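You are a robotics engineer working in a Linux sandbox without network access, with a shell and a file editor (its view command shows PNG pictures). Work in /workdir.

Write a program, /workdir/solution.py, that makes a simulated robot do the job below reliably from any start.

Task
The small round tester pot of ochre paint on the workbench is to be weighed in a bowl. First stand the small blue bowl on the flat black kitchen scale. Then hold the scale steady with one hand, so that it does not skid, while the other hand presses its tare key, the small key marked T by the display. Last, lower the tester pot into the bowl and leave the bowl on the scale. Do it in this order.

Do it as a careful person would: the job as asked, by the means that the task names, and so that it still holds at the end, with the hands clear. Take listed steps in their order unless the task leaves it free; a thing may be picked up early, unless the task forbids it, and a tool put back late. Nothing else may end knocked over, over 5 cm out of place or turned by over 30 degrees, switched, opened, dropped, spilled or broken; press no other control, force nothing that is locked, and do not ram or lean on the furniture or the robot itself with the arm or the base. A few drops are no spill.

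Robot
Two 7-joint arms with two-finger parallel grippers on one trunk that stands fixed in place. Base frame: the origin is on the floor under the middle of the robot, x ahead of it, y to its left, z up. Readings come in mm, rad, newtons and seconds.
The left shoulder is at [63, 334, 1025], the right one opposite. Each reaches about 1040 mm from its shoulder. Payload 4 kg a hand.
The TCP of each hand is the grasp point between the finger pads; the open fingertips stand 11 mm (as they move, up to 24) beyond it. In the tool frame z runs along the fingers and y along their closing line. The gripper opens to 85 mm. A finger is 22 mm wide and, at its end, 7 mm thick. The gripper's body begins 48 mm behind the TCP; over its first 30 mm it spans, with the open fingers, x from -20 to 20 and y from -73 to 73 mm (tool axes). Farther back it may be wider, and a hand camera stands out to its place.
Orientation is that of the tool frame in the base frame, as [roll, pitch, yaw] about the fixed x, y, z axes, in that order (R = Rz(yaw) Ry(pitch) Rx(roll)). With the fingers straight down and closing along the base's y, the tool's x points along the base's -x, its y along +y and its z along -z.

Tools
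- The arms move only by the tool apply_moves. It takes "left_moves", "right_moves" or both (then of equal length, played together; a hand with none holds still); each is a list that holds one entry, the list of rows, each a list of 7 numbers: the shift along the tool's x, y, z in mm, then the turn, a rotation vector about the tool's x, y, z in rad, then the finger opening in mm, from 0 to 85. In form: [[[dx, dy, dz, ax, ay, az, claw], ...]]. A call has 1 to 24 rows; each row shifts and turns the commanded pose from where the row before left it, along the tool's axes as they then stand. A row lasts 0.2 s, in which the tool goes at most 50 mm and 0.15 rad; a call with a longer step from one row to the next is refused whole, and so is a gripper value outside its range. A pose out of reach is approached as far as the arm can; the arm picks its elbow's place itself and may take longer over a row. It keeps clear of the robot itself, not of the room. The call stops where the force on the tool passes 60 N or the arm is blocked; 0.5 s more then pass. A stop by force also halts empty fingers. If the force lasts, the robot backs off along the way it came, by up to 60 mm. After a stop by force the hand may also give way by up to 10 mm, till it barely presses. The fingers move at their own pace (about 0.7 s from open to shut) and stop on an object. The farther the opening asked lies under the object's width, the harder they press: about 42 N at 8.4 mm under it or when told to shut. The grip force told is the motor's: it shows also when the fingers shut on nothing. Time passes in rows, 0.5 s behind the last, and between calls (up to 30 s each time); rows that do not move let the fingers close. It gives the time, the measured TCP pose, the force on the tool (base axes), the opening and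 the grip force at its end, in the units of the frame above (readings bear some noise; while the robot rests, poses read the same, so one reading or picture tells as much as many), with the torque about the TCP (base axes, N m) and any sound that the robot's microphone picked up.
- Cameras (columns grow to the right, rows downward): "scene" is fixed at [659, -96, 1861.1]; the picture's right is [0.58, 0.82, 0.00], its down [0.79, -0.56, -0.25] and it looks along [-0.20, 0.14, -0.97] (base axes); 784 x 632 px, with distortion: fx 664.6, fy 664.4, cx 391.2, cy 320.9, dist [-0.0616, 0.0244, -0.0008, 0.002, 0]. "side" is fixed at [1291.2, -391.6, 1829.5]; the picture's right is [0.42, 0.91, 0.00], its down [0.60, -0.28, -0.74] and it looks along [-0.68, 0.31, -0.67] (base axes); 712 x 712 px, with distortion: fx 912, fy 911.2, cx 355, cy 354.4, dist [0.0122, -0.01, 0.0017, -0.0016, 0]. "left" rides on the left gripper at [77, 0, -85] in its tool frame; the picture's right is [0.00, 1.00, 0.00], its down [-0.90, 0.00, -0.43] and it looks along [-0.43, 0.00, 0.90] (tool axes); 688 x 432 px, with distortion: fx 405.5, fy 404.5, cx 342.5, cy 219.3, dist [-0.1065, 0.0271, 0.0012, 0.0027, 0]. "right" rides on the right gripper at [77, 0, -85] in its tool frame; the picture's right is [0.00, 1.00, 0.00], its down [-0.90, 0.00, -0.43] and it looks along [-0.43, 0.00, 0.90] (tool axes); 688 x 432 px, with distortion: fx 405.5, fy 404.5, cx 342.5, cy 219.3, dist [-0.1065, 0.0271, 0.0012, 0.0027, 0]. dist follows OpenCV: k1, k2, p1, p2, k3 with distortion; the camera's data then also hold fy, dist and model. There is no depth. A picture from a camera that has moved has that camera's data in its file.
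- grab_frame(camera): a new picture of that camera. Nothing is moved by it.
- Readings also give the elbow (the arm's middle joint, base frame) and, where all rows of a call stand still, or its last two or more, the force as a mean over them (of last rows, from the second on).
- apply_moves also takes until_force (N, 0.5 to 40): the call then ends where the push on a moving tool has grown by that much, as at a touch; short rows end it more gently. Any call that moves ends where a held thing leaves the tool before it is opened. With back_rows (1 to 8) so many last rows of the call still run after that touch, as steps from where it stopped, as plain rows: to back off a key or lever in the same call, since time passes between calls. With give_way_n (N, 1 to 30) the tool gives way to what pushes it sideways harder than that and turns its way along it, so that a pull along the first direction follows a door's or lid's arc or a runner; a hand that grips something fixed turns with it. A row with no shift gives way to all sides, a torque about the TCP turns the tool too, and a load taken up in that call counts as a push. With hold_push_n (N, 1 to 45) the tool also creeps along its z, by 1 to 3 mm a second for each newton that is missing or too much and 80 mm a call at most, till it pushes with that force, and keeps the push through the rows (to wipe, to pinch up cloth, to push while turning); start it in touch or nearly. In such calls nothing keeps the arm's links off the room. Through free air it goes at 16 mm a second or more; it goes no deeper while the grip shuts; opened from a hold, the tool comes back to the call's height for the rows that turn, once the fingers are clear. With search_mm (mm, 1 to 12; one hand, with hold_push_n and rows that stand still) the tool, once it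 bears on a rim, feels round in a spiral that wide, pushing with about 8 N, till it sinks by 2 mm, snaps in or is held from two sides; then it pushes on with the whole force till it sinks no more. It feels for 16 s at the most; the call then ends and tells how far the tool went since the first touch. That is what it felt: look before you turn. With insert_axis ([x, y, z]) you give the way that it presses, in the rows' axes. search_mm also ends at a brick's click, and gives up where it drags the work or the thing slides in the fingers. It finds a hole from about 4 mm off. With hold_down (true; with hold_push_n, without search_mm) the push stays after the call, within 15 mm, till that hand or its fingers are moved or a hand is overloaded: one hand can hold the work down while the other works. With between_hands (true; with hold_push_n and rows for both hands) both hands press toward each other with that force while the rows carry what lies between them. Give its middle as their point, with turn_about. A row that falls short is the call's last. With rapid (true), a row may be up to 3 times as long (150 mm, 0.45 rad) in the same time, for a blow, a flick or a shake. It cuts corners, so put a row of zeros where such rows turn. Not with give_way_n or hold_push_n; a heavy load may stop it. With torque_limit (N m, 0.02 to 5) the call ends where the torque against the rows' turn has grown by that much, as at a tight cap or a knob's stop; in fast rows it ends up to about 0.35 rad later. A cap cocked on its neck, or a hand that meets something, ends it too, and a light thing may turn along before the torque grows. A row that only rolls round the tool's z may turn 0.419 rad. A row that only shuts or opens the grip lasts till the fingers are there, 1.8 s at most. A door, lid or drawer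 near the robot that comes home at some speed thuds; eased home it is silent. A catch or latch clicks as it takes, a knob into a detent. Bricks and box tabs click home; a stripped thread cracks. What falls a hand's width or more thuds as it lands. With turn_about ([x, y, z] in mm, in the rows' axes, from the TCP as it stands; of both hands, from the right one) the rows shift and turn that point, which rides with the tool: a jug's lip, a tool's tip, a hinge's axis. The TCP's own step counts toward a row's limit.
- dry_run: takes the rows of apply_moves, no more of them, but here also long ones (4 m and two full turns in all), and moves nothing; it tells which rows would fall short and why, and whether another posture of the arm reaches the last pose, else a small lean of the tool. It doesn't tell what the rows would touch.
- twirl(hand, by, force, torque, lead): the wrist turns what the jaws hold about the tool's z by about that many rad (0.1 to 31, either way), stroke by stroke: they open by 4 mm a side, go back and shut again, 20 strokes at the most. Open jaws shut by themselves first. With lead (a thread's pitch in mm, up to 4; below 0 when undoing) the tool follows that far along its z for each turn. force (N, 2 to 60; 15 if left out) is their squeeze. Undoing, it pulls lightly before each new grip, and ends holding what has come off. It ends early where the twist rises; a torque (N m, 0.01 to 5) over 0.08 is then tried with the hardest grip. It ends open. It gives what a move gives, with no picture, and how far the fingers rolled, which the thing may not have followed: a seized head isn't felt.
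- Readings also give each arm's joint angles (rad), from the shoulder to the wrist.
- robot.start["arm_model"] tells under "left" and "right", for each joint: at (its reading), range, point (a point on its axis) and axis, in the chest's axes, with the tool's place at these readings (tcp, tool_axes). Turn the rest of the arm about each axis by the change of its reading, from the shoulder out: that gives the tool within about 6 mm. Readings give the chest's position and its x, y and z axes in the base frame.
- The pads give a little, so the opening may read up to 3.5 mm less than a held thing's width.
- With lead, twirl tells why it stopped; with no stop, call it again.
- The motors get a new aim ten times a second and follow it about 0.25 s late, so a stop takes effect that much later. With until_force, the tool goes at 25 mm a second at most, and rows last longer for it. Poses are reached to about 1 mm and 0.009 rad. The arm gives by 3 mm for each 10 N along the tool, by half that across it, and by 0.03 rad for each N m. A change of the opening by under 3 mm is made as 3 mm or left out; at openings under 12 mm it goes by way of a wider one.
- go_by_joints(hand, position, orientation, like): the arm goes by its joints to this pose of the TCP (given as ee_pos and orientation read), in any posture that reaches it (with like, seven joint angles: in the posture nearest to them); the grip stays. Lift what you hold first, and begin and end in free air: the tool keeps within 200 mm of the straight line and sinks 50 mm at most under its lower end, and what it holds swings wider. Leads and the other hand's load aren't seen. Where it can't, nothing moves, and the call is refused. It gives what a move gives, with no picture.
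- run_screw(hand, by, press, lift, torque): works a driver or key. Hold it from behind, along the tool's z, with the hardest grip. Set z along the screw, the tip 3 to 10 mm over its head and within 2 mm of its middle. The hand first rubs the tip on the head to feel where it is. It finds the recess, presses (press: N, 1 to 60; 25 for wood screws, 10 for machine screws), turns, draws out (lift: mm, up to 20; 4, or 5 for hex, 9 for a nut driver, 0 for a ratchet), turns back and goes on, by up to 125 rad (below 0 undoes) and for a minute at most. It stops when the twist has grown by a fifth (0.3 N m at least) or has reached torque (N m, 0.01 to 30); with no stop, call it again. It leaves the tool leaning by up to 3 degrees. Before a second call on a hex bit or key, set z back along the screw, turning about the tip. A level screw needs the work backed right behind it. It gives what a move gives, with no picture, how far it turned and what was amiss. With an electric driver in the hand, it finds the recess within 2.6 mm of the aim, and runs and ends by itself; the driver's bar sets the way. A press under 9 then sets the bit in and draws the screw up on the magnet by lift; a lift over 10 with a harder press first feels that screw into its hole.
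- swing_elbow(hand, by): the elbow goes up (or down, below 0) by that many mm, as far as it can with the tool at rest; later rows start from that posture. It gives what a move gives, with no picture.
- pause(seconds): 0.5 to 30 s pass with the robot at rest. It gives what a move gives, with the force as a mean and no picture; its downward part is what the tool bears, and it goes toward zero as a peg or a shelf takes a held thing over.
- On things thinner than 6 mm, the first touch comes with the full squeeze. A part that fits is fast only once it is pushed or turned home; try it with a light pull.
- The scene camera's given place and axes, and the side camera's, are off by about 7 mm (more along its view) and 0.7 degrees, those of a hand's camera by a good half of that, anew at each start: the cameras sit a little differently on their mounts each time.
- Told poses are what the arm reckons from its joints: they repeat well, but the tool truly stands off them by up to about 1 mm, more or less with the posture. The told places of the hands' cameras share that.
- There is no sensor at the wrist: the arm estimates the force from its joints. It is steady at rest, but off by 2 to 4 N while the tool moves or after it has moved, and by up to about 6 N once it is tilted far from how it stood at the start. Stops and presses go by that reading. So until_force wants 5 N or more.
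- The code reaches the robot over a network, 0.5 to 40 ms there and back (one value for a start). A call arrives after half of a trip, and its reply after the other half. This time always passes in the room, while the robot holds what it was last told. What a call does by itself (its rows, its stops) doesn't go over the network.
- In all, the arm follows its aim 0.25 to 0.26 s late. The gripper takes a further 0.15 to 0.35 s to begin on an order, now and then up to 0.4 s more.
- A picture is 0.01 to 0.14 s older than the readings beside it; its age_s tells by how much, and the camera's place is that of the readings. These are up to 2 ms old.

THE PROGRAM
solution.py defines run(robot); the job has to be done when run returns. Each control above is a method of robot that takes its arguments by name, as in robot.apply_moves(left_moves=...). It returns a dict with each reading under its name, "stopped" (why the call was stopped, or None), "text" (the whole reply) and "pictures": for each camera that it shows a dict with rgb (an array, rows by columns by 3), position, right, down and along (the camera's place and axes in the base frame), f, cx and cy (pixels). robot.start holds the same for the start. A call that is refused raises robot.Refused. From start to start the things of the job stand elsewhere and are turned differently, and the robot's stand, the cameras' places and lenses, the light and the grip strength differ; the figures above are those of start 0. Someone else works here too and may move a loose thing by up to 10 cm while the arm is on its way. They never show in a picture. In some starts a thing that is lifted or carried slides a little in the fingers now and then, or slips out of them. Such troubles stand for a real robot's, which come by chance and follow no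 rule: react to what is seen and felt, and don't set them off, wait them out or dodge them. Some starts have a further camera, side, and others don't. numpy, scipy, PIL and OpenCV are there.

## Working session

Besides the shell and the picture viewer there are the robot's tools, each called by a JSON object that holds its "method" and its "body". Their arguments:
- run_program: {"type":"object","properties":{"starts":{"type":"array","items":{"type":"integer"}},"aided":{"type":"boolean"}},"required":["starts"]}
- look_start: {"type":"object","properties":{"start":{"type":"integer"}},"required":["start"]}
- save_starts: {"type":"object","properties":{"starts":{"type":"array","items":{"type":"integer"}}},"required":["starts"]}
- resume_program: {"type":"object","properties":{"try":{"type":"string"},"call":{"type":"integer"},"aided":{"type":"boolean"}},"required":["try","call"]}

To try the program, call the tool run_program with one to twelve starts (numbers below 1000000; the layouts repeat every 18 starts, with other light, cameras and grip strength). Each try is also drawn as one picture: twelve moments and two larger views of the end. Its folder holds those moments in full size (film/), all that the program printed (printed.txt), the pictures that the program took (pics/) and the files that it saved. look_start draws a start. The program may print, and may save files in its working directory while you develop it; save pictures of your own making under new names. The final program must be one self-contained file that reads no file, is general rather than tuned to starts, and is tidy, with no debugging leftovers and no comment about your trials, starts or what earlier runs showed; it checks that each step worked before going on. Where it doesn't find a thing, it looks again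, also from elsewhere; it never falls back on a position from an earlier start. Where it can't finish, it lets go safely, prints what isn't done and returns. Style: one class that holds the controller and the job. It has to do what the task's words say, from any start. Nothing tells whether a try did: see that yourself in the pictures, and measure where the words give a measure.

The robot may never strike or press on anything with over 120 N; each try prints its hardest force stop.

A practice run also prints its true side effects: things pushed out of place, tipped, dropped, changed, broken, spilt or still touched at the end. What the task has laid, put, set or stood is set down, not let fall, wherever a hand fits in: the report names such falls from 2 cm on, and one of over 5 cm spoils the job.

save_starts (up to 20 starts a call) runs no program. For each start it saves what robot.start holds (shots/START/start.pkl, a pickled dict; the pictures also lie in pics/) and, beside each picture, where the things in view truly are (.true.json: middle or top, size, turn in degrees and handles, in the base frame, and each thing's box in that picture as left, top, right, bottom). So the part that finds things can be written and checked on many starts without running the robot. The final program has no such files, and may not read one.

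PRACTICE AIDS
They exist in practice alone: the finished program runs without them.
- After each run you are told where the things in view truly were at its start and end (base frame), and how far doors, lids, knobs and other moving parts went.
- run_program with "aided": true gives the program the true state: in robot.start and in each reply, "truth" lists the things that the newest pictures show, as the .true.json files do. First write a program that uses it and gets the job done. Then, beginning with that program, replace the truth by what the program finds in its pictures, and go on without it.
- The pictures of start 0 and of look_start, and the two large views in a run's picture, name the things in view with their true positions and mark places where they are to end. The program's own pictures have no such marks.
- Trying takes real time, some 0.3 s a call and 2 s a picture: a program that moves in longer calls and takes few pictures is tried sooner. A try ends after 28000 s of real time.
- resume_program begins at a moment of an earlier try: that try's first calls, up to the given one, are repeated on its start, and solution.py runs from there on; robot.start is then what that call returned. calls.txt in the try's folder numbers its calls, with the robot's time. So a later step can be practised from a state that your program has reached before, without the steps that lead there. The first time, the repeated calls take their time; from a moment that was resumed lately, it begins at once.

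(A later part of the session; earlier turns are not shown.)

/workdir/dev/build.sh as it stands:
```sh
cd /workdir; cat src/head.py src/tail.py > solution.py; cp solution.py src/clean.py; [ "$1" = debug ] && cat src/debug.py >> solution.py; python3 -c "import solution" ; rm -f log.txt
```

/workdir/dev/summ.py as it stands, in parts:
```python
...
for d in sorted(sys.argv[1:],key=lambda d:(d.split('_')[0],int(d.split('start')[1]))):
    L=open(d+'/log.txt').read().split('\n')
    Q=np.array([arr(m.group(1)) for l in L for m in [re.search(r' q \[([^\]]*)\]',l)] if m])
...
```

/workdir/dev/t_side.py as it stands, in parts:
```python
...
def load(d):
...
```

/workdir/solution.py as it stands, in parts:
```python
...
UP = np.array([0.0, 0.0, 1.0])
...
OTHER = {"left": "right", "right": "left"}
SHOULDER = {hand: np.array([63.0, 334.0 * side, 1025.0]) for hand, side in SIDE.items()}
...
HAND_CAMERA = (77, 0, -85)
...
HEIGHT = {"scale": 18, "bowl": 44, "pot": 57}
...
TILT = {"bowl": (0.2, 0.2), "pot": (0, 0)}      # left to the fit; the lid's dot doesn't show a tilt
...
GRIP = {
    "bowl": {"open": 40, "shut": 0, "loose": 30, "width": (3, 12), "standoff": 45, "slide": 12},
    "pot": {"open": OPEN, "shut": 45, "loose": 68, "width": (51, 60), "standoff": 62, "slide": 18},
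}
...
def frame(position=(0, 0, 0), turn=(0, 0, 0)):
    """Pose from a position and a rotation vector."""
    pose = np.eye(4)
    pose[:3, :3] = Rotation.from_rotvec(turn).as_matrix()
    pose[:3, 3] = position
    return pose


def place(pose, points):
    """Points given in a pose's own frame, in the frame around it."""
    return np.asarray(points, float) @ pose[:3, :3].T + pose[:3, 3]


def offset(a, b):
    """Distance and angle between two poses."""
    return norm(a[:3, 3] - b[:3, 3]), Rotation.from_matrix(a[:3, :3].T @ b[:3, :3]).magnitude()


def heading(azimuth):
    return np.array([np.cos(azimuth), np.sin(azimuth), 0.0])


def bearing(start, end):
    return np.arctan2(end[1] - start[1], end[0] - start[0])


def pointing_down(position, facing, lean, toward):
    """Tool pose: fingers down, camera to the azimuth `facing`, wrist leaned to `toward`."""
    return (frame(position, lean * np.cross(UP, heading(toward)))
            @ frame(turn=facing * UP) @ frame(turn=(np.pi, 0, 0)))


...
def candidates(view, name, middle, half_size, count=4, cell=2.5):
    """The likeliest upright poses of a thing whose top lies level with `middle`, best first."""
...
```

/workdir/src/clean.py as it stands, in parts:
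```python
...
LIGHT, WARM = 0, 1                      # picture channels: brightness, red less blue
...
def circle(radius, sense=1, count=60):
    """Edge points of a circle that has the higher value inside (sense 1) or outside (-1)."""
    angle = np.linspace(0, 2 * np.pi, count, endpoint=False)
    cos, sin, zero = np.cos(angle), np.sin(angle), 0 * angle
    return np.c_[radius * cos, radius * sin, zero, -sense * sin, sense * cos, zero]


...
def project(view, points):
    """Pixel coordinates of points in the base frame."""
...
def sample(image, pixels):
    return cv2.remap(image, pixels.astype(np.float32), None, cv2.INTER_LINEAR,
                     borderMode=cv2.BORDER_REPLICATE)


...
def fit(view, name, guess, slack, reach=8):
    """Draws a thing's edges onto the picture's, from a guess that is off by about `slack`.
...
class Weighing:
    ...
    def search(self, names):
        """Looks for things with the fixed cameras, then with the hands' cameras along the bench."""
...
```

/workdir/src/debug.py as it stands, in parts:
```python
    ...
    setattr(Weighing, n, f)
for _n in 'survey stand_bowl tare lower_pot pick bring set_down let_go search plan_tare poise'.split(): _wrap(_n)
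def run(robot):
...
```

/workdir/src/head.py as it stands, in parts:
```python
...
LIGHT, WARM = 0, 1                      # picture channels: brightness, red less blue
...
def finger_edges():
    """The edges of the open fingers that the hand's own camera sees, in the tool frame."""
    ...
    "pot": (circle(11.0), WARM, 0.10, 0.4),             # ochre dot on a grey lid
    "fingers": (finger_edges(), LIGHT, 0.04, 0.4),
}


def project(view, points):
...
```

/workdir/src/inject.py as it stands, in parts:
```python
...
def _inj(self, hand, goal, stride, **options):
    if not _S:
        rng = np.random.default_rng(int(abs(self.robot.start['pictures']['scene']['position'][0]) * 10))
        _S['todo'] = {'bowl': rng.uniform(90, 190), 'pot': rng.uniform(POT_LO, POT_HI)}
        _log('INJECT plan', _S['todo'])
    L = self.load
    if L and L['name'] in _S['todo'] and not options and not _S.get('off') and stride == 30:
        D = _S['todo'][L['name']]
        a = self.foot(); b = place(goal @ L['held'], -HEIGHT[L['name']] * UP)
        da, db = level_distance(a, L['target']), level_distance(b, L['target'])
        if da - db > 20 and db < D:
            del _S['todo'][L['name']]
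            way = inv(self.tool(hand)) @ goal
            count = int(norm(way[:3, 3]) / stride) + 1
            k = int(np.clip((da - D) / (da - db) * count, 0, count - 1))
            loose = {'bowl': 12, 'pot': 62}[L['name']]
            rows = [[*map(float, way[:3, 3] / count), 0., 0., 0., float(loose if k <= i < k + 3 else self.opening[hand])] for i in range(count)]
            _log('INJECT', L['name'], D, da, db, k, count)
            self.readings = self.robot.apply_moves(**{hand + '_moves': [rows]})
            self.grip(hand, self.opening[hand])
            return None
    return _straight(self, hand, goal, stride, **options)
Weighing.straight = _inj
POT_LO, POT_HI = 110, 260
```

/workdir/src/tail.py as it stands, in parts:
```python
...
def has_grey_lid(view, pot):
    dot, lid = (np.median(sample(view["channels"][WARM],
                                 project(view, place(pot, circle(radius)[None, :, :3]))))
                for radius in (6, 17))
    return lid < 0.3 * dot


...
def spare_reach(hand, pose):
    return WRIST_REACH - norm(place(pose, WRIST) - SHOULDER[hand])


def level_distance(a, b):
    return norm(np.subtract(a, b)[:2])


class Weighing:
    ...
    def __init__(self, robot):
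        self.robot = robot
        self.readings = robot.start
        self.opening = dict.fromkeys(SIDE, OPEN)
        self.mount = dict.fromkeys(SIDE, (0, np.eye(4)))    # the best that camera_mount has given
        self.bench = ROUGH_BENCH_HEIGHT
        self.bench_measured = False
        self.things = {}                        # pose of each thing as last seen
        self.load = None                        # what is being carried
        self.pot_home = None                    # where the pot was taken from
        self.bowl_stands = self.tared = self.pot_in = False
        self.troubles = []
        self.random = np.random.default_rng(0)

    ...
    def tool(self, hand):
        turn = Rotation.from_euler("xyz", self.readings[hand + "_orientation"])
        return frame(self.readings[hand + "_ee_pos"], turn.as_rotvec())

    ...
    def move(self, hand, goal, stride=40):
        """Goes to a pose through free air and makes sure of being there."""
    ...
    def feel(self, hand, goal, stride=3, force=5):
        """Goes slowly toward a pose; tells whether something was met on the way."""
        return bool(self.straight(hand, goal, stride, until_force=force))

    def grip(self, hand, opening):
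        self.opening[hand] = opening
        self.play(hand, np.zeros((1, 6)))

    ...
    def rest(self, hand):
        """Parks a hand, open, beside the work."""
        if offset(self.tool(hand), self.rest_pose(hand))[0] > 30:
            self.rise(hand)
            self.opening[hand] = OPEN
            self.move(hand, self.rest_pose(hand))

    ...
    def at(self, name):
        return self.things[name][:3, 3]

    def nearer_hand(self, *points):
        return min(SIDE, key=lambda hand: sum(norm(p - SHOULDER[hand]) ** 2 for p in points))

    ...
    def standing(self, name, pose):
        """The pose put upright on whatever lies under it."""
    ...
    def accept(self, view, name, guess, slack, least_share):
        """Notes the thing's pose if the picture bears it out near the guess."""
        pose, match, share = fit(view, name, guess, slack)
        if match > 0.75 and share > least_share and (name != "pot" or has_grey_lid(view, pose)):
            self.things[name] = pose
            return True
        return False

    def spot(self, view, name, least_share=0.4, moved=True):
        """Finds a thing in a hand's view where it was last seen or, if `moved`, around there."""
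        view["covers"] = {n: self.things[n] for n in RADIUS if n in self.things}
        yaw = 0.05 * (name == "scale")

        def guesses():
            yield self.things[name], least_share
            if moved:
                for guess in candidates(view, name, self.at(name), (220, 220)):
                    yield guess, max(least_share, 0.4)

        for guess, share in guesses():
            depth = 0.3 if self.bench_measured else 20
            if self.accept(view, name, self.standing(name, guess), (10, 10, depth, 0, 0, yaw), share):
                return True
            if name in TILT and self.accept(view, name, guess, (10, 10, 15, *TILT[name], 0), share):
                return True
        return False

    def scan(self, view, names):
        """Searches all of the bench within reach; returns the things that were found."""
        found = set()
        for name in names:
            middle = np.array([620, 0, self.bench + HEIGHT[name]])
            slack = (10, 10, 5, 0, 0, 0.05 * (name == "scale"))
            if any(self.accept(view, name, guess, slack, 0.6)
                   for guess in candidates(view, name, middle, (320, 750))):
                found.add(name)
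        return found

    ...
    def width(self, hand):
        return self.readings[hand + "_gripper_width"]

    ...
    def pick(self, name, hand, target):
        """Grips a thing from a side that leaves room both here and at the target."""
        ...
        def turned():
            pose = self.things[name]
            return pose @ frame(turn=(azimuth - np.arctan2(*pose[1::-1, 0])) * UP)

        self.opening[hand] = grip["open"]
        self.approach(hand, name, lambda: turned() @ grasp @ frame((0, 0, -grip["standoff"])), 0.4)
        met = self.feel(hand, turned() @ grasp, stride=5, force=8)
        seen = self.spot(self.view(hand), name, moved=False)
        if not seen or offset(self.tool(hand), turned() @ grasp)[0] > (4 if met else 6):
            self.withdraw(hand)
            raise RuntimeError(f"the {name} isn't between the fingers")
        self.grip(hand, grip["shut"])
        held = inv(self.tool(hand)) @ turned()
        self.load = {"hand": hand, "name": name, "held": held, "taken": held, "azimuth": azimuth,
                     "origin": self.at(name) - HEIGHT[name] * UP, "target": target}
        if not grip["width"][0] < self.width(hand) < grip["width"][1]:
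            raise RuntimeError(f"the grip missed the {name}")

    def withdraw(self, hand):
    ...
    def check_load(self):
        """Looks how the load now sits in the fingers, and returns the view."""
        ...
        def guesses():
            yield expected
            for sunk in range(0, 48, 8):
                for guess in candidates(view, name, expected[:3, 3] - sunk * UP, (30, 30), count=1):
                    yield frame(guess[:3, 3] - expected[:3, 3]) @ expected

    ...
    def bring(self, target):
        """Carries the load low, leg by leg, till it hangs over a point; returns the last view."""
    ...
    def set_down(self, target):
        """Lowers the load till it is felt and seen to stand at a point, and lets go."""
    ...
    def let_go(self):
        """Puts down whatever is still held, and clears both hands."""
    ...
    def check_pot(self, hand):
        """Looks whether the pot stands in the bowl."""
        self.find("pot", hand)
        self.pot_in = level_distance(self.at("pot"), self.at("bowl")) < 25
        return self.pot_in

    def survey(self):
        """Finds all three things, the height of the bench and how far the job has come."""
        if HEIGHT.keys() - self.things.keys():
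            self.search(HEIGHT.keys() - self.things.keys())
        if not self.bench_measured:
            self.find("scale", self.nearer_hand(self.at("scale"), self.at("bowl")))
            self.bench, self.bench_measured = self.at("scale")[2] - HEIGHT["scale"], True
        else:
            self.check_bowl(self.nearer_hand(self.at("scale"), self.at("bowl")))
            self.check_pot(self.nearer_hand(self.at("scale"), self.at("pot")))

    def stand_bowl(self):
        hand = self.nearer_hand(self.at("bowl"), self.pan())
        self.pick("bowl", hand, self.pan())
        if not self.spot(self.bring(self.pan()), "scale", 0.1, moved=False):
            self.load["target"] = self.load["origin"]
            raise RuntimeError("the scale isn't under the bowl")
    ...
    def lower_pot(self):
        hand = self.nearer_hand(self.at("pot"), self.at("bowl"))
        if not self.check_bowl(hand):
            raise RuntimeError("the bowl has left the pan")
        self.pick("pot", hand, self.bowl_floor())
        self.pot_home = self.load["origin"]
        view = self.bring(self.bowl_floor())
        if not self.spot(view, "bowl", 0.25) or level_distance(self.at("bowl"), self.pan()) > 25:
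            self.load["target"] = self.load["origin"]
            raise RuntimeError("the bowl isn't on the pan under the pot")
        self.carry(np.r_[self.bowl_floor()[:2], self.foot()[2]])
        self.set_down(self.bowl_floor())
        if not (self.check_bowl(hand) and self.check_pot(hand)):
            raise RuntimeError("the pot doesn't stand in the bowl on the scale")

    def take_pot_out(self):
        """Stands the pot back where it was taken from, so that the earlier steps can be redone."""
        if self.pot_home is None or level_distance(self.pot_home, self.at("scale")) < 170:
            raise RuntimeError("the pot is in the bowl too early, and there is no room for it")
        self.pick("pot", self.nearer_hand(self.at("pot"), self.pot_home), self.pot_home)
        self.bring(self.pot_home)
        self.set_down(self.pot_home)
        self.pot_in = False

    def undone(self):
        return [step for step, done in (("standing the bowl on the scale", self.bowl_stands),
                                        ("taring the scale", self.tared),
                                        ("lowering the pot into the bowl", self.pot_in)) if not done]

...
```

View /tmp/m.png

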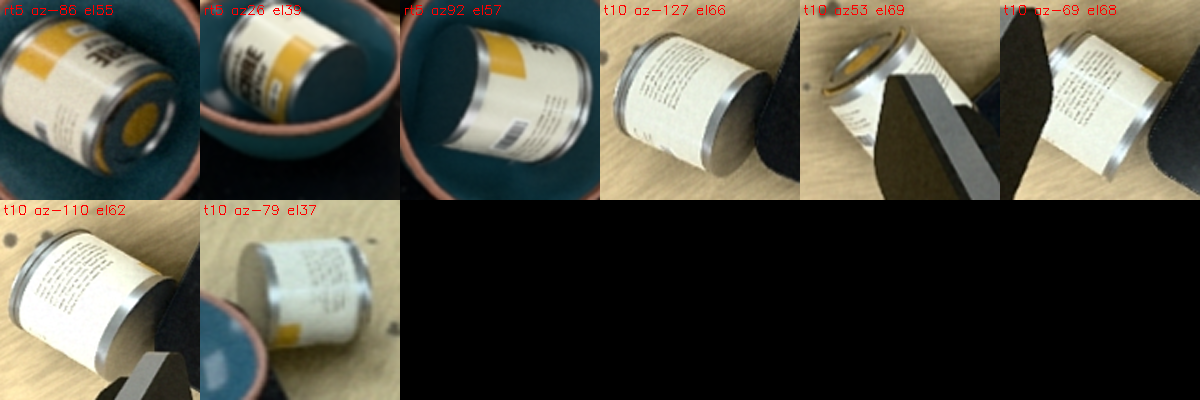

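```bash
cd /workdir; cp src/tail.py dev/tail_v2.py; python3 - <<'E'
p='/workdir/src/tail.py'; s=open(p).read()
def rep(a,b):
    global s
    assert s.count(a)==1,(s.count(a),a)
    s=s.replace(a,b)
a=s.index('        yaw = 0.05 * (name == "scale")\n'); b=s.index('    def scan(self')
s=s[:a]+'''        guesses = [(self.things[name], least_share)]
        slack = (10, 10, 0.3 if self.bench_measured else 20, 0, 0, 0.05 * (name == "scale"))
        if self.accept(view, name, self.standing(name, self.things[name]), slack, least_share):
            return True
        if moved:
            guesses += [(guess, max(least_share, 0.4))
                        for guess in candidates(view, name, self.at(name), (220, 220))]
        if any(self.accept(view, name, self.standing(name, guess), slack, share)
               for guess, share in guesses[1:]):
            return True
        return name in TILT and any(self.accept(view, name, guess, (10, 10, 15, *TILT[name], 0), share)
                                    for guess, share in guesses)

'''+s[b:]
rep('''        self.pot_home = None                    # where the pot was taken from
''','''        self.homes = {}                         # where each thing was first taken from
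''')
rep('''        self.grip(hand, grip["shut"])
        held = inv(self.tool(hand)) @ turned()
        self.load = {"hand": hand, "name": name, "held": held, "taken": held, "azimuth": azimuth,
                     "origin": self.at(name) - HEIGHT[name] * UP, "target": target}
        if not grip["width"][0] < self.width(hand) < grip["width"][1]:
            raise RuntimeError(f"the grip missed the {name}")
''','''        origin = self.at(name) - HEIGHT[name] * UP
        self.homes.setdefault(name, origin)
        self.take(hand, name, turned(), azimuth=azimuth, origin=origin, target=target)

    def take(self, hand, name, pose, **errand):
        """Shuts the fingers on a thing that has this pose, which makes it the load."""
        self.grip(hand, GRIP[name]["shut"])
        held = inv(self.tool(hand)) @ pose
        self.load = {"hand": hand, "name": name, "held": held, "taken": held, **errand}
        least, most = GRIP[name]["width"]
        if not least < self.width(hand) < most:
            raise RuntimeError(f"the grip missed the {name}")
''')
rep('''            self.check_pot(self.nearer_hand(self.at("scale"), self.at("pot")))
''','''            try:
                self.check_pot(self.nearer_hand(self.at("scale"), self.at("pot")))
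            except RuntimeError:
                if "pot" not in self.homes:
                    raise
                self.stand_pot_up()
''')
rep('''        self.pot_home = self.load["origin"]
''','')
a=s.index('    def take_pot_out(self'); b=s.index('    def undone(self')
s=s[:a]+'''    # Putting mishaps right

    def free_place(self, hand):
        """The nearest place that a thing was taken from and that is still clear."""
        for home in sorted(self.homes.values(), key=lambda home: norm(home - SHOULDER[hand])):
            if all(level_distance(home, self.at(name)) > 160 for name in ("scale", "bowl")):
                return home
        raise RuntimeError("there is no room to stand the pot aside")

    def take_pot_out(self):
        """Stands the pot aside, so that the earlier steps can be redone."""
        hand = self.nearer_hand(self.at("pot"))
        aside = self.free_place(hand)
        self.pick("pot", hand, aside)
        self.bring(aside)
        self.set_down(aside)
        self.pot_in = False

    def find_fallen_pot(self):
        """Looks from all round for the lid of a pot on its side; returns the hand that saw it."""
        way = np.linspace(self.at("bowl"), self.homes["pot"], 3)
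        for (x, y, _), azimuth in product(way, np.radians((90, -90, 135, -135, 40, -40))):
            hand = "left" if azimuth > 0 else "right"
            middle = np.array([x, y, self.bench + 40])
            pose = pointing_down((0, 0, 0), azimuth, 0.2, azimuth)
            pose[:3, 3] = middle + 200 * (heading(azimuth) + UP) - place(pose, HAND_CAMERA)
            if spare_reach(hand, pose) < 10:
                continue
            self.rest(OTHER[hand])
            self.move(hand, pose)
            view = self.view(hand)
            for guess in candidates(view, "pot", middle, (200, 200)):
                facing = bearing(guess[:3, 3], view["pose"][:3, 3])
                lying = guess @ frame(turn=facing * UP) @ frame(turn=(0, np.pi / 2, 0))
                if self.accept(view, "pot", lying, (10, 10, 10, 0.4, 0.02, 0), 0.6):
                    return hand
        raise RuntimeError("can't find the pot, standing or lying")

    def stand_pot_up(self):
        """Takes the fallen pot from above and tips it onto its foot at a free place."""
        self.pot_in = False
        hand = self.find_fallen_pot()
        aside = self.free_place(hand)

        def grasp(standoff):
            facing = np.arctan2(*self.things["pot"][1::-1, 2])
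            middle = place(self.things["pot"], -27 * UP) + 5 * UP
            return pointing_down(middle, facing, 0.2, facing) @ frame((0, 0, -standoff))

        self.opening[hand] = GRIP["pot"]["loose"]
        self.move(hand, grasp(70))
        if not self.accept(self.view(hand), "pot", self.things["pot"], (10, 10, 10, 0.2, 0.05, 0), 0.6):
            raise RuntimeError("the fallen pot isn't where it was")
        self.move(hand, grasp(55))
        self.feel(hand, grasp(0), stride=5, force=8)
        if offset(self.tool(hand), grasp(0))[0] > 6:
            raise RuntimeError("the fallen pot isn't between the fingers")
        self.take(hand, "pot", self.things["pot"], origin=aside, target=aside)
        self.move(hand, frame((self.bench + 110 - self.tool(hand)[2, 3]) * UP) @ self.tool(hand))
        self.check_load()
        back = bearing(aside, SHOULDER[hand])
        self.move(hand, pointing_down(aside + 110 * UP, back + np.pi, 1.05, back))
        self.check_load()
        self.let_go()
        self.check_pot(hand)

'''+s[b:]
open(p,'w').write(s)
E
sed -i "s/'survey stand_bowl/'stand_pot_up find_fallen_pot take_pot_out put_down survey stand_bowl/" src/debug.py
sed -i "s/{'bowl': rng.uniform(90, 190), 'pot'/{'pot'/; s/POT_LO, POT_HI = 110, 260/POT_LO, POT_HI = 90, 170/" src/inject.py; sh dev/build.sh debug; cat src/inject.py >> solution.py
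```

```text
(no output)
```

{"method": "run_program", "body": {"starts": [5,10,9,4], "aided": true}}

```text
start 5: the program ran to its end; ended at 1266 s after 713 calls; force stops 0; side effects: none; picture: runs/014_start5/film.png
truly, at the start (base frame, mm): small bowl middle [517.0, -338.0, 902.0], turned -114.0 degrees; kitchen scale pan top [544.0, 17.0, 898.0], turned 92.0 degrees; kitchen scale middle [562.0, 18.0, 889.0], turned 92.0 degrees; kitchen scale tare button middle [646.0, 76.0, 899.0], slid to -0.0 (shut 0.0, open 2.0); tester pot middle [620.0, 280.0, 907.0], turned 90.0 degrees; tin lid middle [620.0, 280.0, 937.0], turned 90.0 degrees
truly, at the end (base frame, mm): small bowl middle [544.0, 16.0, 920.0], turned -121.0 degrees; kitchen scale pan top [544.0, 17.0, 898.0], turned 92.0 degrees; kitchen scale middle [562.0, 18.0, 889.0], turned 92.0 degrees; kitchen scale tare button middle [646.0, 76.0, 899.0], slid to -0.0 (shut 0.0, open 2.0); tester pot middle [559.0, 161.0, 907.0], turned -4.0 degrees; tin lid middle [558.0, 191.0, 906.0], turned -4.0 degrees
truly, parts that move: kitchen scale tare button slides from 0 (shut) to 2 (open) mm: -0 at the start, -0 to 2 on the way, -0 at the end; heat gun switch slides from 0 (shut) to 14 (open) mm: 0 at the start, 0 to 0 on the way, 0 at the end; batten frame left screw turns from 0 (shut) to 1440 (open) degrees: -0 at the start, -0 to -0 on the way, -0 at the end; batten frame right screw turns from 0 (shut) to 1440 (open) degrees: -0 at the start, -0 to -0 on the way, -0 at the end; batten frame right screw shank slides from 0 (shut) to 12 (open) mm: 0 at the start, 0 to 0 on the way, 0 at the end; batten frame left screw shank slides from 0 (shut) to 12 (open) mm: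 0 at the start, 0 to 0 on the way, 0 at the end
Trouble: the pot slipped out of the fingers
Trouble: can't find the pot, standing or lying
Trouble: can't find the pot, standing or lying
Trouble: can't find the pot, standing or lying
Trouble: can't find the pot, standing or lying
Trouble: can't find the pot, standing or lying
Trouble: can't find the pot, standing or lying
Trouble: can't find the pot, standing or lying
Trouble: can't find the pot, standing or lying
Trouble: can't find the pot, standing or lying
Not done: lowering the pot into the bowl

start 10: the program ran to its end; ended at 1145 s after 671 calls; force stops 0; side effects: none; picture: runs/014_start10/film.png
truly, at the start (base frame, mm): small bowl middle [603.0, -280.0, 902.0], turned -8.0 degrees; kitchen scale pan top [604.0, 33.0, 898.0], turned 34.0 degrees; kitchen scale middle [614.0, 18.0, 889.0], turned 34.0 degrees; kitchen scale tare button middle [708.0, -23.0, 899.0], slid to -0.0 (shut 0.0, open 2.0); tester pot middle [670.0, 280.0, 907.0], turned 90.0 degrees; tin lid middle [670.0, 280.0, 937.0], turned 90.0 degrees
truly, at the end (base frame, mm): small bowl middle [604.0, 33.0, 920.0], turned -8.0 degrees; kitchen scale pan top [604.0, 33.0, 898.0], turned 34.0 degrees; kitchen scale middle [614.0, 18.0, 889.0], turned 34.0 degrees; kitchen scale tare button middle [708.0, -23.0, 899.0], slid to -0.0 (shut 0.0, open 2.0); tester pot middle [689.0, 197.0, 907.0], turned 142.0 degrees
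truly, parts that move: kitchen scale tare button slides from 0 (shut) to 2 (open) mm: -0 at the start, -0 to 2 on the way, -0 at the end; batten frame left screw turns from 0 (shut) to 1440 (open) degrees: -0 at the start, -0 to -0 on the way, -0 at the end; batten frame left screw shank slides from 0 (shut) to 12 (open) mm: 0 at the start, 0 to 0 on the way, 0 at the end; batten frame right screw turns from 0 (shut) to 1440 (open) degrees: -0 at the start, -0 to -0 on the way, -0 at the end; batten frame right screw shank slides from 0 (shut) to 12 (open) mm: 0 at the start, 0 to 0 on the way, 0 at the end
Trouble: the pot slipped out of the fingers
Trouble: can't find the pot, standing or lying
Trouble: can't find the pot, standing or lying
Trouble: can't find the pot, standing or lying
Trouble: can't find the pot, standing or lying
Trouble: can't find the pot, standing or lying
Trouble: can't find the pot, standing or lying
Trouble: can't find the pot, standing or lying
Trouble: can't find the pot, standing or lying
Trouble: can't find the pot, standing or lying
Not done: lowering the pot into the bowl

start 9: the program ran to its end; ended at 1079 s after 614 calls; force stops 0; side effects: tester was dropped, not set down; picture: runs/014_start9/film.png
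truly, at the start (base frame, mm): small bowl middle [676.0, -371.0, 902.0], turned -127.0 degrees; kitchen scale pan top [589.0, -1.0, 898.0], turned -106.0 degrees; kitchen scale middle [572.0, 4.0, 889.0], turned -106.0 degrees; kitchen scale tare button middle [474.0, -26.0, 899.0], slid to -0.0 (shut 0.0, open 2.0); tester pot middle [670.0, 230.0, 907.0], turned 90.0 degrees; tin lid middle [670.0, 230.0, 937.0], turned 90.0 degrees
truly, at the end (base frame, mm): small bowl middle [591.0, -1.0, 920.0], turned -126.0 degrees; kitchen scale pan top [589.0, -1.0, 898.0], turned -106.0 degrees; kitchen scale middle [572.0, 4.0, 889.0], turned -106.0 degrees; kitchen scale tare button middle [474.0, -26.0, 899.0], slid to -0.0 (shut 0.0, open 2.0); tester pot middle [744.0, 119.0, 907.0], turned 4.0 degrees
truly, parts that move: kitchen scale tare button slides from 0 (shut) to 2 (open) mm: -0 at the start, -0 to 2 on the way, -0 at the end; batten frame left screw turns from 0 (shut) to 1440 (open) degrees: -0 at the start, -0 to -0 on the way, -0 at the end; heat gun switch slides from 0 (shut) to 14 (open) mm: 0 at the start, 0 to 0 on the way, 0 at the end; batten frame right screw turns from 0 (shut) to 1440 (open) degrees: -0 at the start, -0 to -0 on the way, -0 at the end; batten frame right screw shank slides from 0 (shut) to 12 (open) mm: 0 at the start, 0 to 0 on the way, 0 at the end; batten frame left screw shank slides from 0 (shut) to 12 (open) mm: 0 at the start, 0 to 0 on the way, 0 at the end
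Trouble: the pot slipped out of the fingers
Trouble: can't find the pot, standing or lying
Trouble: can't find the pot, standing or lying
Trouble: can't find the pot, standing or lying
Trouble: can't find the pot, standing or lying
Trouble: can't find the pot, standing or lying
Trouble: can't find the pot, standing or lying
Trouble: can't find the pot, standing or lying
Trouble: can't find the pot, standing or lying
Trouble: can't find the pot, standing or lying
Not done: lowering the pot into the bowl

start 4: the program ran to its end; ended at 246 s after 166 calls; force stops 0; side effects: none; picture: runs/014_start4/film.png
truly, at the start (base frame, mm): small bowl middle [615.0, -212.0, 902.0], turned 113.0 degrees; kitchen scale pan top [584.0, 27.0, 898.0], turned 89.0 degrees; kitchen scale middle [602.0, 27.0, 889.0], turned 89.0 degrees; kitchen scale tare button middle [689.0, 81.0, 899.0], slid to -0.0 (shut 0.0, open 2.0); tester pot middle [720.0, 230.0, 907.0], turned 90.0 degrees
truly, at the end (base frame, mm): small bowl middle [584.0, 25.0, 920.0], turned 114.0 degrees; kitchen scale pan top [584.0, 27.0, 898.0], turned 89.0 degrees; kitchen scale middle [602.0, 27.0, 889.0], turned 89.0 degrees; kitchen scale tare button middle [689.0, 81.0, 899.0], slid to -0.0 (shut 0.0, open 2.0); tester pot middle [584.0, 23.0, 930.0], turned -154.0 degrees
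truly, parts that move: kitchen scale tare button slides from 0 (shut) to 2 (open) mm: -0 at the start, -0 to 2 on the way, -0 at the end; batten frame left screw turns from 0 (shut) to 1440 (open) degrees: -0 at the start, -0 to -0 on the way, -0 at the end; batten frame right screw turns from 0 (shut) to 1440 (open) degrees: -0 at the start, -0 to -0 on the way, -0 at the end; batten frame right screw shank slides from 0 (shut) to 12 (open) mm: 0 at the start, 0 to 0 on the way, 0 at the end; batten frame left screw shank slides from 0 (shut) to 12 (open) mm: 0 at the start, 0 to 0 on the way, 0 at the end
Trouble: the pot slipped out of the fingers
Done.
```

```bash
cd /workdir; grep -c "== stand_pot_up" runs/014_start4/log.txt; cat > dev/crop_fallen.py <<'E'
import sys; sys.path.insert(0,'dev')
from t_side import *
import re
ims=[]; keep=[]
for d in sys.argv[1:]:
    L=open(d+'/log.txt').read().split('\n')
    a=[i for i,l in enumerate(L) if l.startswith('== find_fallen')][0]; b=min(i for i,l in enumerate(L) if i>a and l[:2] in('==','!!'))
    ns=[int(l.split()[0]) for l in L[a:b] if ' PIC ' in l]; row=[]
    for v,T in load(d):
        if v['n']>ns[-1]: break
        if v['n'] in ns:
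            P=T['pot'][:3,3]-[0,0,29.5]; keep.append((d,v,P))
            px=project(v,P[None])[0]; im=cv2.imread(v['file']); e=v['pose'][:3,3]-P
            az=np.degrees(np.arctan2(e[1],e[0]))
            if 0<px[0]<im.shape[1] and 0<px[1]<im.shape[0]:
                r=int(v['focal'][0]*50/norm(e)); c=cv2.getRectSubPix(im,(2*r,2*r),tuple(map(float,px))); c=cv2.resize(c,(170,170),interpolation=cv2.INTER_CUBIC)
                cv2.putText(c,'%s n%d az%.0f el%.0f'%(d[-2:],v['n'],az,np.degrees(np.arctan2(e[2],norm(e[:2])))),(3,14),0,.42,(0,0,255),1); row.append(c)
    ims+=(row+[row[0]*0]*10)[:10]
cv2.imwrite('/tmp/m.png',np.vstack([np.hstack(ims[i:i+10]) for i in range(0,len(ims),10)]))
pickle.dump(keep,open('/tmp/fallen.pkl','wb'))
E
python3 dev/crop_fallen.py runs/014_start5 runs/014_start10 runs/014_start9 runs/014_start4
```

```text
1
```

View /tmp/m.png

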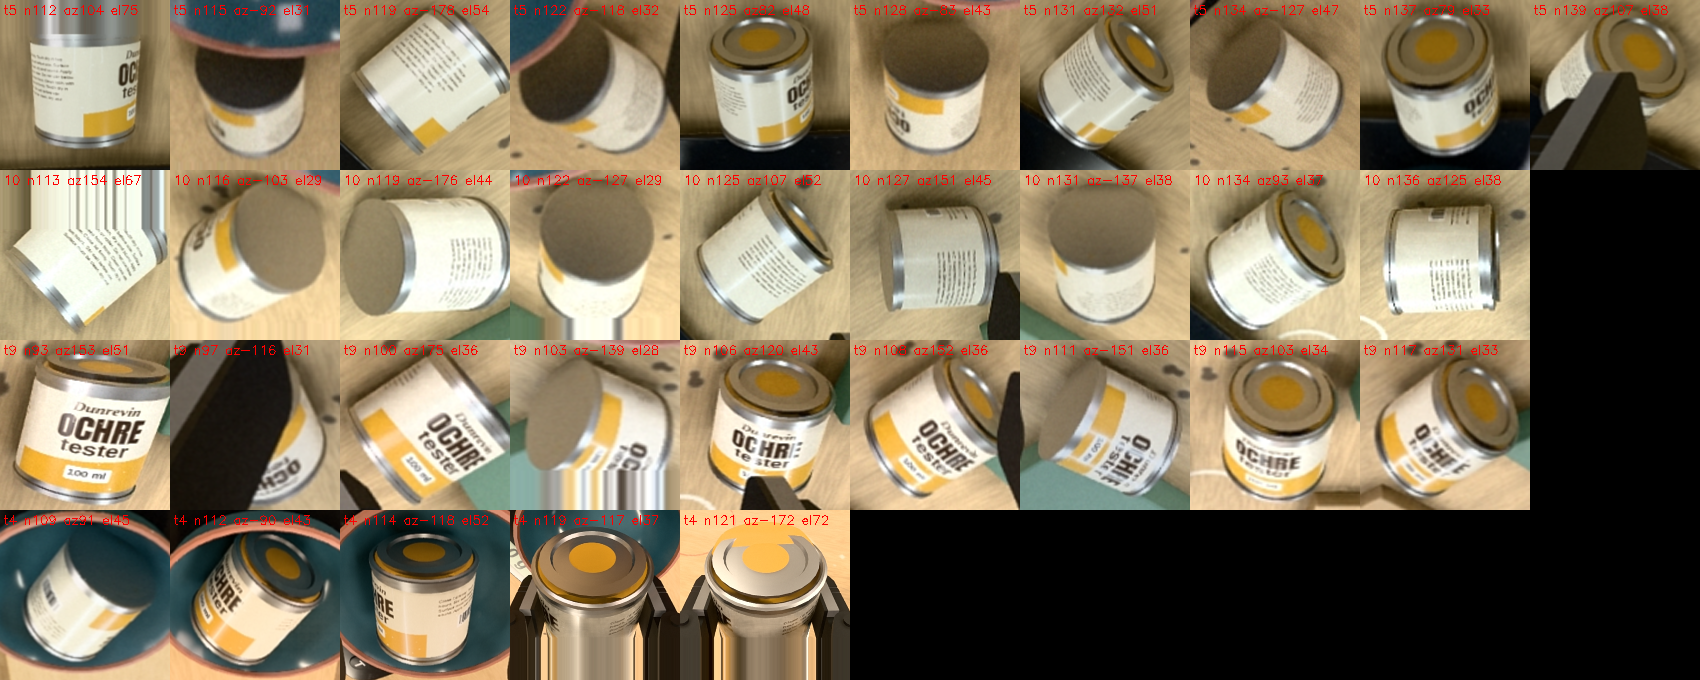

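```bash
cd /workdir; cat > dev/t_fallen.py <<'E'
import sys; sys.path.insert(0,'dev')
from t_side import *
for d,v,P in pickle.load(open('/tmp/fallen.pkl','rb')):
    if v['opening']<80: continue
    v['covers']={}
    eye=v['pose'][:3,3]; ax=v['pose'][:3,2]; middle=eye+ax*(920-eye[2])/ax[2]
    for k,guess in enumerate(candidates(v,'pot',middle,(200,200),count=6)):
        facing=bearing(guess[:3,3],eye)
        lying=guess@frame(turn=facing*UP)@frame(turn=(0,np.pi/2,0))
        p,m,s=fit(v,'pot',lying,(10,10,10,.4,.02,0))
        if m>.6 and s>.6:
            dot,lid=(np.median(sample(v['channels'][WARM],project(v,place(p,circle(r)[None,:,:3])))) for r in (6,17))
            print(d[-7:],v['n'],k,'m %.2f dot %.2f lid %.2f ratio %.2f'%(m,dot,lid,lid/dot),'err',place(p,-29.5*UP)-P,'az %.0f'%np.degrees(np.arctan2(*p[1::-1,2])),'nz %.2f'%p[2,2])
E
python3 dev/t_fallen.py; awk '/== stand_pot_up/{c=1} c' runs/014_start4/log.txt | sed -n '/fit pot.*m 1.00/,/== lower_pot/p' | sed "s/('scale', array([^)]*), 0), //; s/('bowl', array([^)]*), 0), //" | cut -c1-165 | head -30
```

```text
_start5 125 0 m 1.00 dot 0.49 lid 0.19 ratio 0.38 err [-0.67  0.76 -2.66] az 92 nz -0.02
_start5 137 0 m 1.00 dot 0.50 lid 0.19 ratio 0.37 err [ 0.1   2.82 -1.56] az 92 nz -0.01
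_start9 103 0 m 0.67 dot 0.60 lid 0.10 ratio 0.17 err [-21.58  22.8    8.3 ] az -83 nz 0.00
_start9 106 0 m 1.00 dot 0.55 lid 0.22 ratio 0.39 err [ 1.42 -1.39 -0.66] az 92 nz -0.02
_start9 108 2 m 0.67 dot 0.72 lid 0.18 ratio 0.25 err [-28.26 -38.47  19.69] az 98 nz -0.00
_start9 111 1 m 0.62 dot 0.21 lid -0.00 ratio -0.01 err [38.45 31.22  6.37] az -119 nz -0.00
_start9 115 0 m 1.00 dot 0.58 lid 0.22 ratio 0.38 err [ 0.74 -0.65  0.43] az 92 nz -0.02
_start9 117 0 m 1.00 dot 0.51 lid 0.20 ratio 0.39 err [-2.04  2.11  2.2 ] az 91 nz -0.01
_start4 112 0 m 0.68 dot 0.67 lid 0.21 ratio 0.32 err [ 23.61  91.26 -14.98] az -108 nz -0.00
_start4 112 1 m 1.00 dot 0.43 lid -0.03 ratio -0.08 err [-0.5   1.77 -1.55] az -120 nz -0.01
     fit pot [573.6  -0.8 928.2] tilt 89.3 m 1.00 s 1.00 free ('err', array([-0.5,  1.7, -1.5]))
113 apply right  t 176.2 [ 579.9    9.9 1002.6] w 68.0 F [-1.4  0.1  1. ] -1.0 q [ 0.5  0.7 -0.2  1.1  0.   1.2 -2.7] 
114 PIC right [('pot', array([589.,  23., 930.]), 92)]
     fit pot [575.   -2.9 930.7] tilt 87.9 m 1.00 s 1.00 free ('err', array([ 1.1, -0.6,  1.8]))
115 apply right  t 176.9 [583.2  10.4 990.6] w 68.0 F [-0.4 -0.5  2.7] -1.0 q [ 0.4  0.7 -0.2  1.1  0.   1.2 -2.7] 
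116 apply right {'until_force': 8} t 179.8 [588.7  20.2 936.6] w 68.0 F [ 0.3  0.6 -0.4] -1.0 q [ 0.5  0.7 -0.1  1.1  0.   1.1 -2.7] 
117 apply right  t 181.6 [589.5  19.8 936.7] w 51.7 F [-2.5  0.4  2.5] -1.0 q [ 0.5  0.7 -0.1  1.1  0.   1.1 -2.7] 
118 apply right  t 182.5 [588.9  20.1 990.4] w 51.7 F [-1.3  0.1 -2.1] -0.7 q [ 0.5  0.7 -0.2  1.   0.   1.2 -2.7] 
119 PIC right [('pot', array([590.,  22., 984.]), 92)]
     fit pot [576.8  -4.4 983.7] tilt 88.0 m 1.00 s 1.00  ('err', array([ 1.9, -1. ,  0.7]))
120 apply right  t 187.4 [ 613.7 -212.6  991.3] w 51.7 F [-2.3  1.1  0.1] 0.5 q [-0.1  0.4 -0.4  2.3  3.   0.6 -2.9] 
121 PIC right [('pot', array([ 619., -211.,  987.]), 21)]
     fit pot [ 628.1 -208.7 1014.9] tilt 20.5 m 0.78 s 1.00  ('err', array([-1. ,  0.1,  0.3]))
== let_go
== put_down
122 apply right {'until_force': 7} t 192.8 [ 614.4 -212.5  920.1] w 51.7 F [-1.1  0.7  2.1] 0.3 q [-0.4  0.7 -0.8  2.3  2.8  0.9 -2.5] 
123 apply right {'until_force': 7} t 193.9 [ 613.6 -212.6  920. ] w 51.7 F [-2.1  3.5  2.1] 0.2 q [-0.4  0.7 -0.8  2.3  2.8  0.9 -2.5] ["stopped in row 3 (right hand
124 apply right  t 195.0 [ 613.6 -212.6  919.9] w 68.5 F [-1.9  2.5  0. ] 0.2 q [-0.4  0.7 -0.8  2.3  2.8  0.9 -2.5] 
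125 apply right  t 196.5 [ 567.3 -223.   946.8] w 68.5 F [-1.9  1.5  0.2] -0.3 q [-0.5  0.6 -0.9  2.5  2.7  0.9 -2.5] 
126 apply right  t 197.8 [ 567.4 -222.6 1011.2] w 68.5 F [-0.4  0.8  1. ] 0.1 q [-0.6  0.4 -1.   2.4  2.6  0.6 -2.5] 
127 go_by left  t 200.7 [ 372.8  446.7 1101.4] w 84.8 F [1.2 0.9 1.1] 0.2 q [-0.6 -0.1 -0.2  1.8 -0.   1.2  0.1] 
128 apply left  t 201.4 [ 372.9  446.7 1101.5] w 84.8 F [1.2 0.8 1.1] 0.1 q [-0.6 -0.1 -0.2  1.8 -0.   1.2  0.1] 
129 go_by right  t 210.8 [ 373.  -446.9 1101.7] w 68.5 F [ 1.1 -0.5  2.7] 0.7 q [-0.6 -0.1 -0.2  1.8 -0.   1.2  0.1] 
130 apply right  t 211.9 [ 373.1 -447.  1101.8] w 85.3 F [ 1.2 -0.6  2.8] 0.7 q [-0.6 -0.1 -0.2  1.8 -0.   1.2  0.1] 
131 apply right  t 215.0 [ 595.2 -217.1 1080.6] w 85.3 F [0.1 1.4 1.6] 0.5 q [-0.2  0.3 -0.6  1.5  0.2  0.9 -0.2] 
132 PIC right [('pot', array([ 602., -213.,  907.]), 0)]
     fit pot [ 628.  -208.7  938.2] tilt 0.0 m 0.00 s 1.00  ('err', array([26. ,  4.3,  1.7]))
     fit pot [ 602.4 -214.1  938.2] tilt 0.0 m 1.00 s 1.00  ('err', array([ 0.4, -1.1,  1.7]))
== lower_pot
     fit pot [ 602.2 -213.6  938.2] tilt 0.0 m 1.00 s 1.00  ('err', array([ 0.2, -0.6,  1.7]))
```

```bash
cd /workdir; python3 - <<'E'
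p='/workdir/src/tail.py'; s=open(p).read()
def rep(a,b):
    global s
    assert s.count(a)==1,(s.count(a),a)
    s=s.replace(a,b)
rep('''    return lid < 0.3 * dot
''','''    return lid < dot * (0.3 if pot[2, 2] > 0.5 else 0.48)       # on its side it mirrors the bench
''')
rep('''            for guess in candidates(view, "pot", middle, (200, 200)):
                facing = bearing(guess[:3, 3], view["pose"][:3, 3])
''','''            for guess, askew in product(candidates(view, "pot", middle, (200, 200)), (0, 0.6, -0.6)):
                facing = bearing(guess[:3, 3], view["pose"][:3, 3]) + askew
''')
rep("(90, -90, 135, -135, 40, -40)","(90, -90, 135, -135, 55, -55)")
rep('''1.05, back))
        self.check_load()
''','''1.05, back))
''')
open(p,'w').write(s)
E
sh dev/build.sh debug; cat src/inject.py >> solution.py; sed -i 's/for k,guess in enumerate(candidates(v,.pot.,middle,(200,200),count=6)):/for (k,guess),ask in product(enumerate(candidates(v,"pot",middle,(200,200),count=8)),(0,.6,-.6)):/; s/facing=bearing(guess\[:3,3\],eye)/facing=bearing(guess[:3,3],eye)+ask/; s/m>.6 and/m>.7 and/; s/v\[.n.\],k,/v["n"],k,ask,/' dev/t_fallen.py; python3 dev/t_fallen.py
```

```text
_start5 125 0 0 m 1.00 dot 0.49 lid 0.19 ratio 0.38 err [-0.67  0.76 -2.66] az 92 nz -0.02
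_start5 125 0 0.6 m 1.00 dot 0.49 lid 0.19 ratio 0.38 err [-0.62  0.79 -2.63] az 92 nz -0.02
_start5 125 0 -0.6 m 1.00 dot 0.49 lid 0.19 ratio 0.38 err [-0.76  0.67 -2.84] az 92 nz -0.01
_start5 131 1 -0.6 m 1.00 dot 0.48 lid 0.19 ratio 0.40 err [-0.3   0.47 -2.63] az 92 nz -0.01
_start5 137 0 0 m 1.00 dot 0.50 lid 0.19 ratio 0.37 err [ 0.1   2.82 -1.56] az 92 nz -0.01
_start5 137 0 0.6 m 1.00 dot 0.50 lid 0.19 ratio 0.37 err [ 0.67  3.65 -1.  ] az 93 nz -0.01
_start5 137 0 -0.6 m 1.00 dot 0.50 lid 0.19 ratio 0.37 err [-0.34  2.23 -2.04] az 92 nz -0.01
start10 134 0 -0.6 m 1.00 dot 0.52 lid 0.18 ratio 0.34 err [-1.28  0.17  2.28] az 46 nz -0.02
_start9 103 1 0.6 m 0.72 dot 0.61 lid 0.12 ratio 0.19 err [-43.52   4.55  21.37] az -79 nz 0.00
_start9 106 0 0 m 1.00 dot 0.55 lid 0.22 ratio 0.39 err [ 1.42 -1.39 -0.66] az 92 nz -0.02
_start9 106 0 0.6 m 1.00 dot 0.55 lid 0.22 ratio 0.39 err [ 1.69 -1.72 -1.23] az 92 nz -0.02
_start9 106 0 -0.6 m 1.00 dot 0.55 lid 0.22 ratio 0.39 err [ 1.26 -1.27 -0.46] az 92 nz -0.02
_start9 108 2 -0.6 m 0.72 dot 0.73 lid 0.18 ratio 0.25 err [-29.13 -38.84  19.69] az 96 nz -0.00
_start9 115 0 0 m 1.00 dot 0.58 lid 0.22 ratio 0.38 err [ 0.74 -0.65  0.43] az 92 nz -0.02
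_start9 115 0 0.6 m 1.00 dot 0.58 lid 0.22 ratio 0.38 err [ 1.05 -0.81  0.25] az 92 nz -0.01
_start9 115 0 -0.6 m 1.00 dot 0.58 lid 0.22 ratio 0.38 err [ 0.33 -0.37  0.62] az 91 nz -0.01
_start9 117 0 0 m 1.00 dot 0.51 lid 0.20 ratio 0.39 err [-2.04  2.11  2.2 ] az 91 nz -0.01
_start9 117 0 -0.6 m 1.00 dot 0.51 lid 0.20 ratio 0.39 err [-2.56  2.56  2.67] az 91 nz -0.01
_start9 117 1 -0.6 m 0.82 dot 0.69 lid 0.17 ratio 0.25 err [-37.11 -40.02  14.39] az 67 nz -0.01
_start9 117 7 -0.6 m 0.80 dot 0.69 lid 0.18 ratio 0.26 err [-44.38 -30.92  21.09] az 65 nz -0.01
_start4 112 1 0 m 1.00 dot 0.43 lid -0.03 ratio -0.08 err [-0.5   1.77 -1.55] az -120 nz -0.01
_start4 112 1 -0.6 m 1.00 dot 0.43 lid -0.03 ratio -0.08 err [-0.42  1.58 -1.36] az -120 nz -0.01
```

```bash
cd /workdir; python3 - <<'E'
import glob,re,numpy as np
for name in('pot','bowl','scale'):
    good=[];bad=[]
    for f in glob.glob('runs/0[01][0-9]_*/log.txt'):
        if int(f[5:8])<9: continue
        for l in open(f):
            m=re.search(r"fit "+name+r" .* m ([\d.]+) s ([\d.]+) .*array\(\[([^\]]*)\]",l)
            if m and float(m.group(2))>.3 and float(m.group(1))>.6:
                e=np.linalg.norm([float(x) for x in m.group(3).split(',')]); (good if e<6 else bad if e>30 else []).append(float(m.group(1)))
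    print(name,len(good),np.sort(good)[:14],'| bad',len(bad),np.sort(bad)[::-1][:60:3])
E
```

```text
pot 585 [0.62 0.78 0.82 0.96 1.   1.   1.   1.   1.   1.   1.   1.   1.   1.  ] | bad 54 [1.   0.94 0.85 0.82 0.82 0.79 0.78 0.75 0.73 0.73 0.72 0.7  0.68 0.67
 0.65 0.63 0.62 0.62]
bowl 770 [0.62 0.63 0.64 0.67 0.68 0.69 0.7  0.71 0.72 0.72 0.72 0.72 0.72 0.73] | bad 2 [1.]
scale 513 [0.61 0.61 0.61 0.61 0.61 0.61 0.61 0.61 0.61 0.61 0.62 0.62 0.62 0.62] | bad 9 [0.63 0.62 0.62]
```

```bash
cd /workdir; python3 - <<'E'
p='/workdir/src/tail.py'; s=open(p).read()
def rep(a,b):
    global s
    assert s.count(a)==1,(s.count(a),a)
    s=s.replace(a,b)
rep('''        if match > 0.75 and share > least_share and (name != "pot" or has_grey_lid(view, pose)):
            self.things[name] = pose
            return True
        return False
''','''        if share < least_share or match < LEAST_MATCH[name]:
            return False
        if name == "pot" and not has_grey_lid(view, pose):
            return False
        self.things[name] = pose
        return True
''')
open(p,'w').write(s)
p='/workdir/src/head.py'; s=open(p).read()
rep('''    "fingers": (finger_edges(), LIGHT, 0.04, 0.4),
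}
''','''    "fingers": (finger_edges(), LIGHT, 0.04, 0.4),
}
LEAST_MATCH = {"scale": 0.75, "bowl": 0.75, "pot": 0.9}
''')
open(p,'w').write(s)
E
sh dev/build.sh debug; cat src/inject.py >> solution.py; echo "ATTEMPTS = 5" >> solution.py
```

```text
(no output)
```

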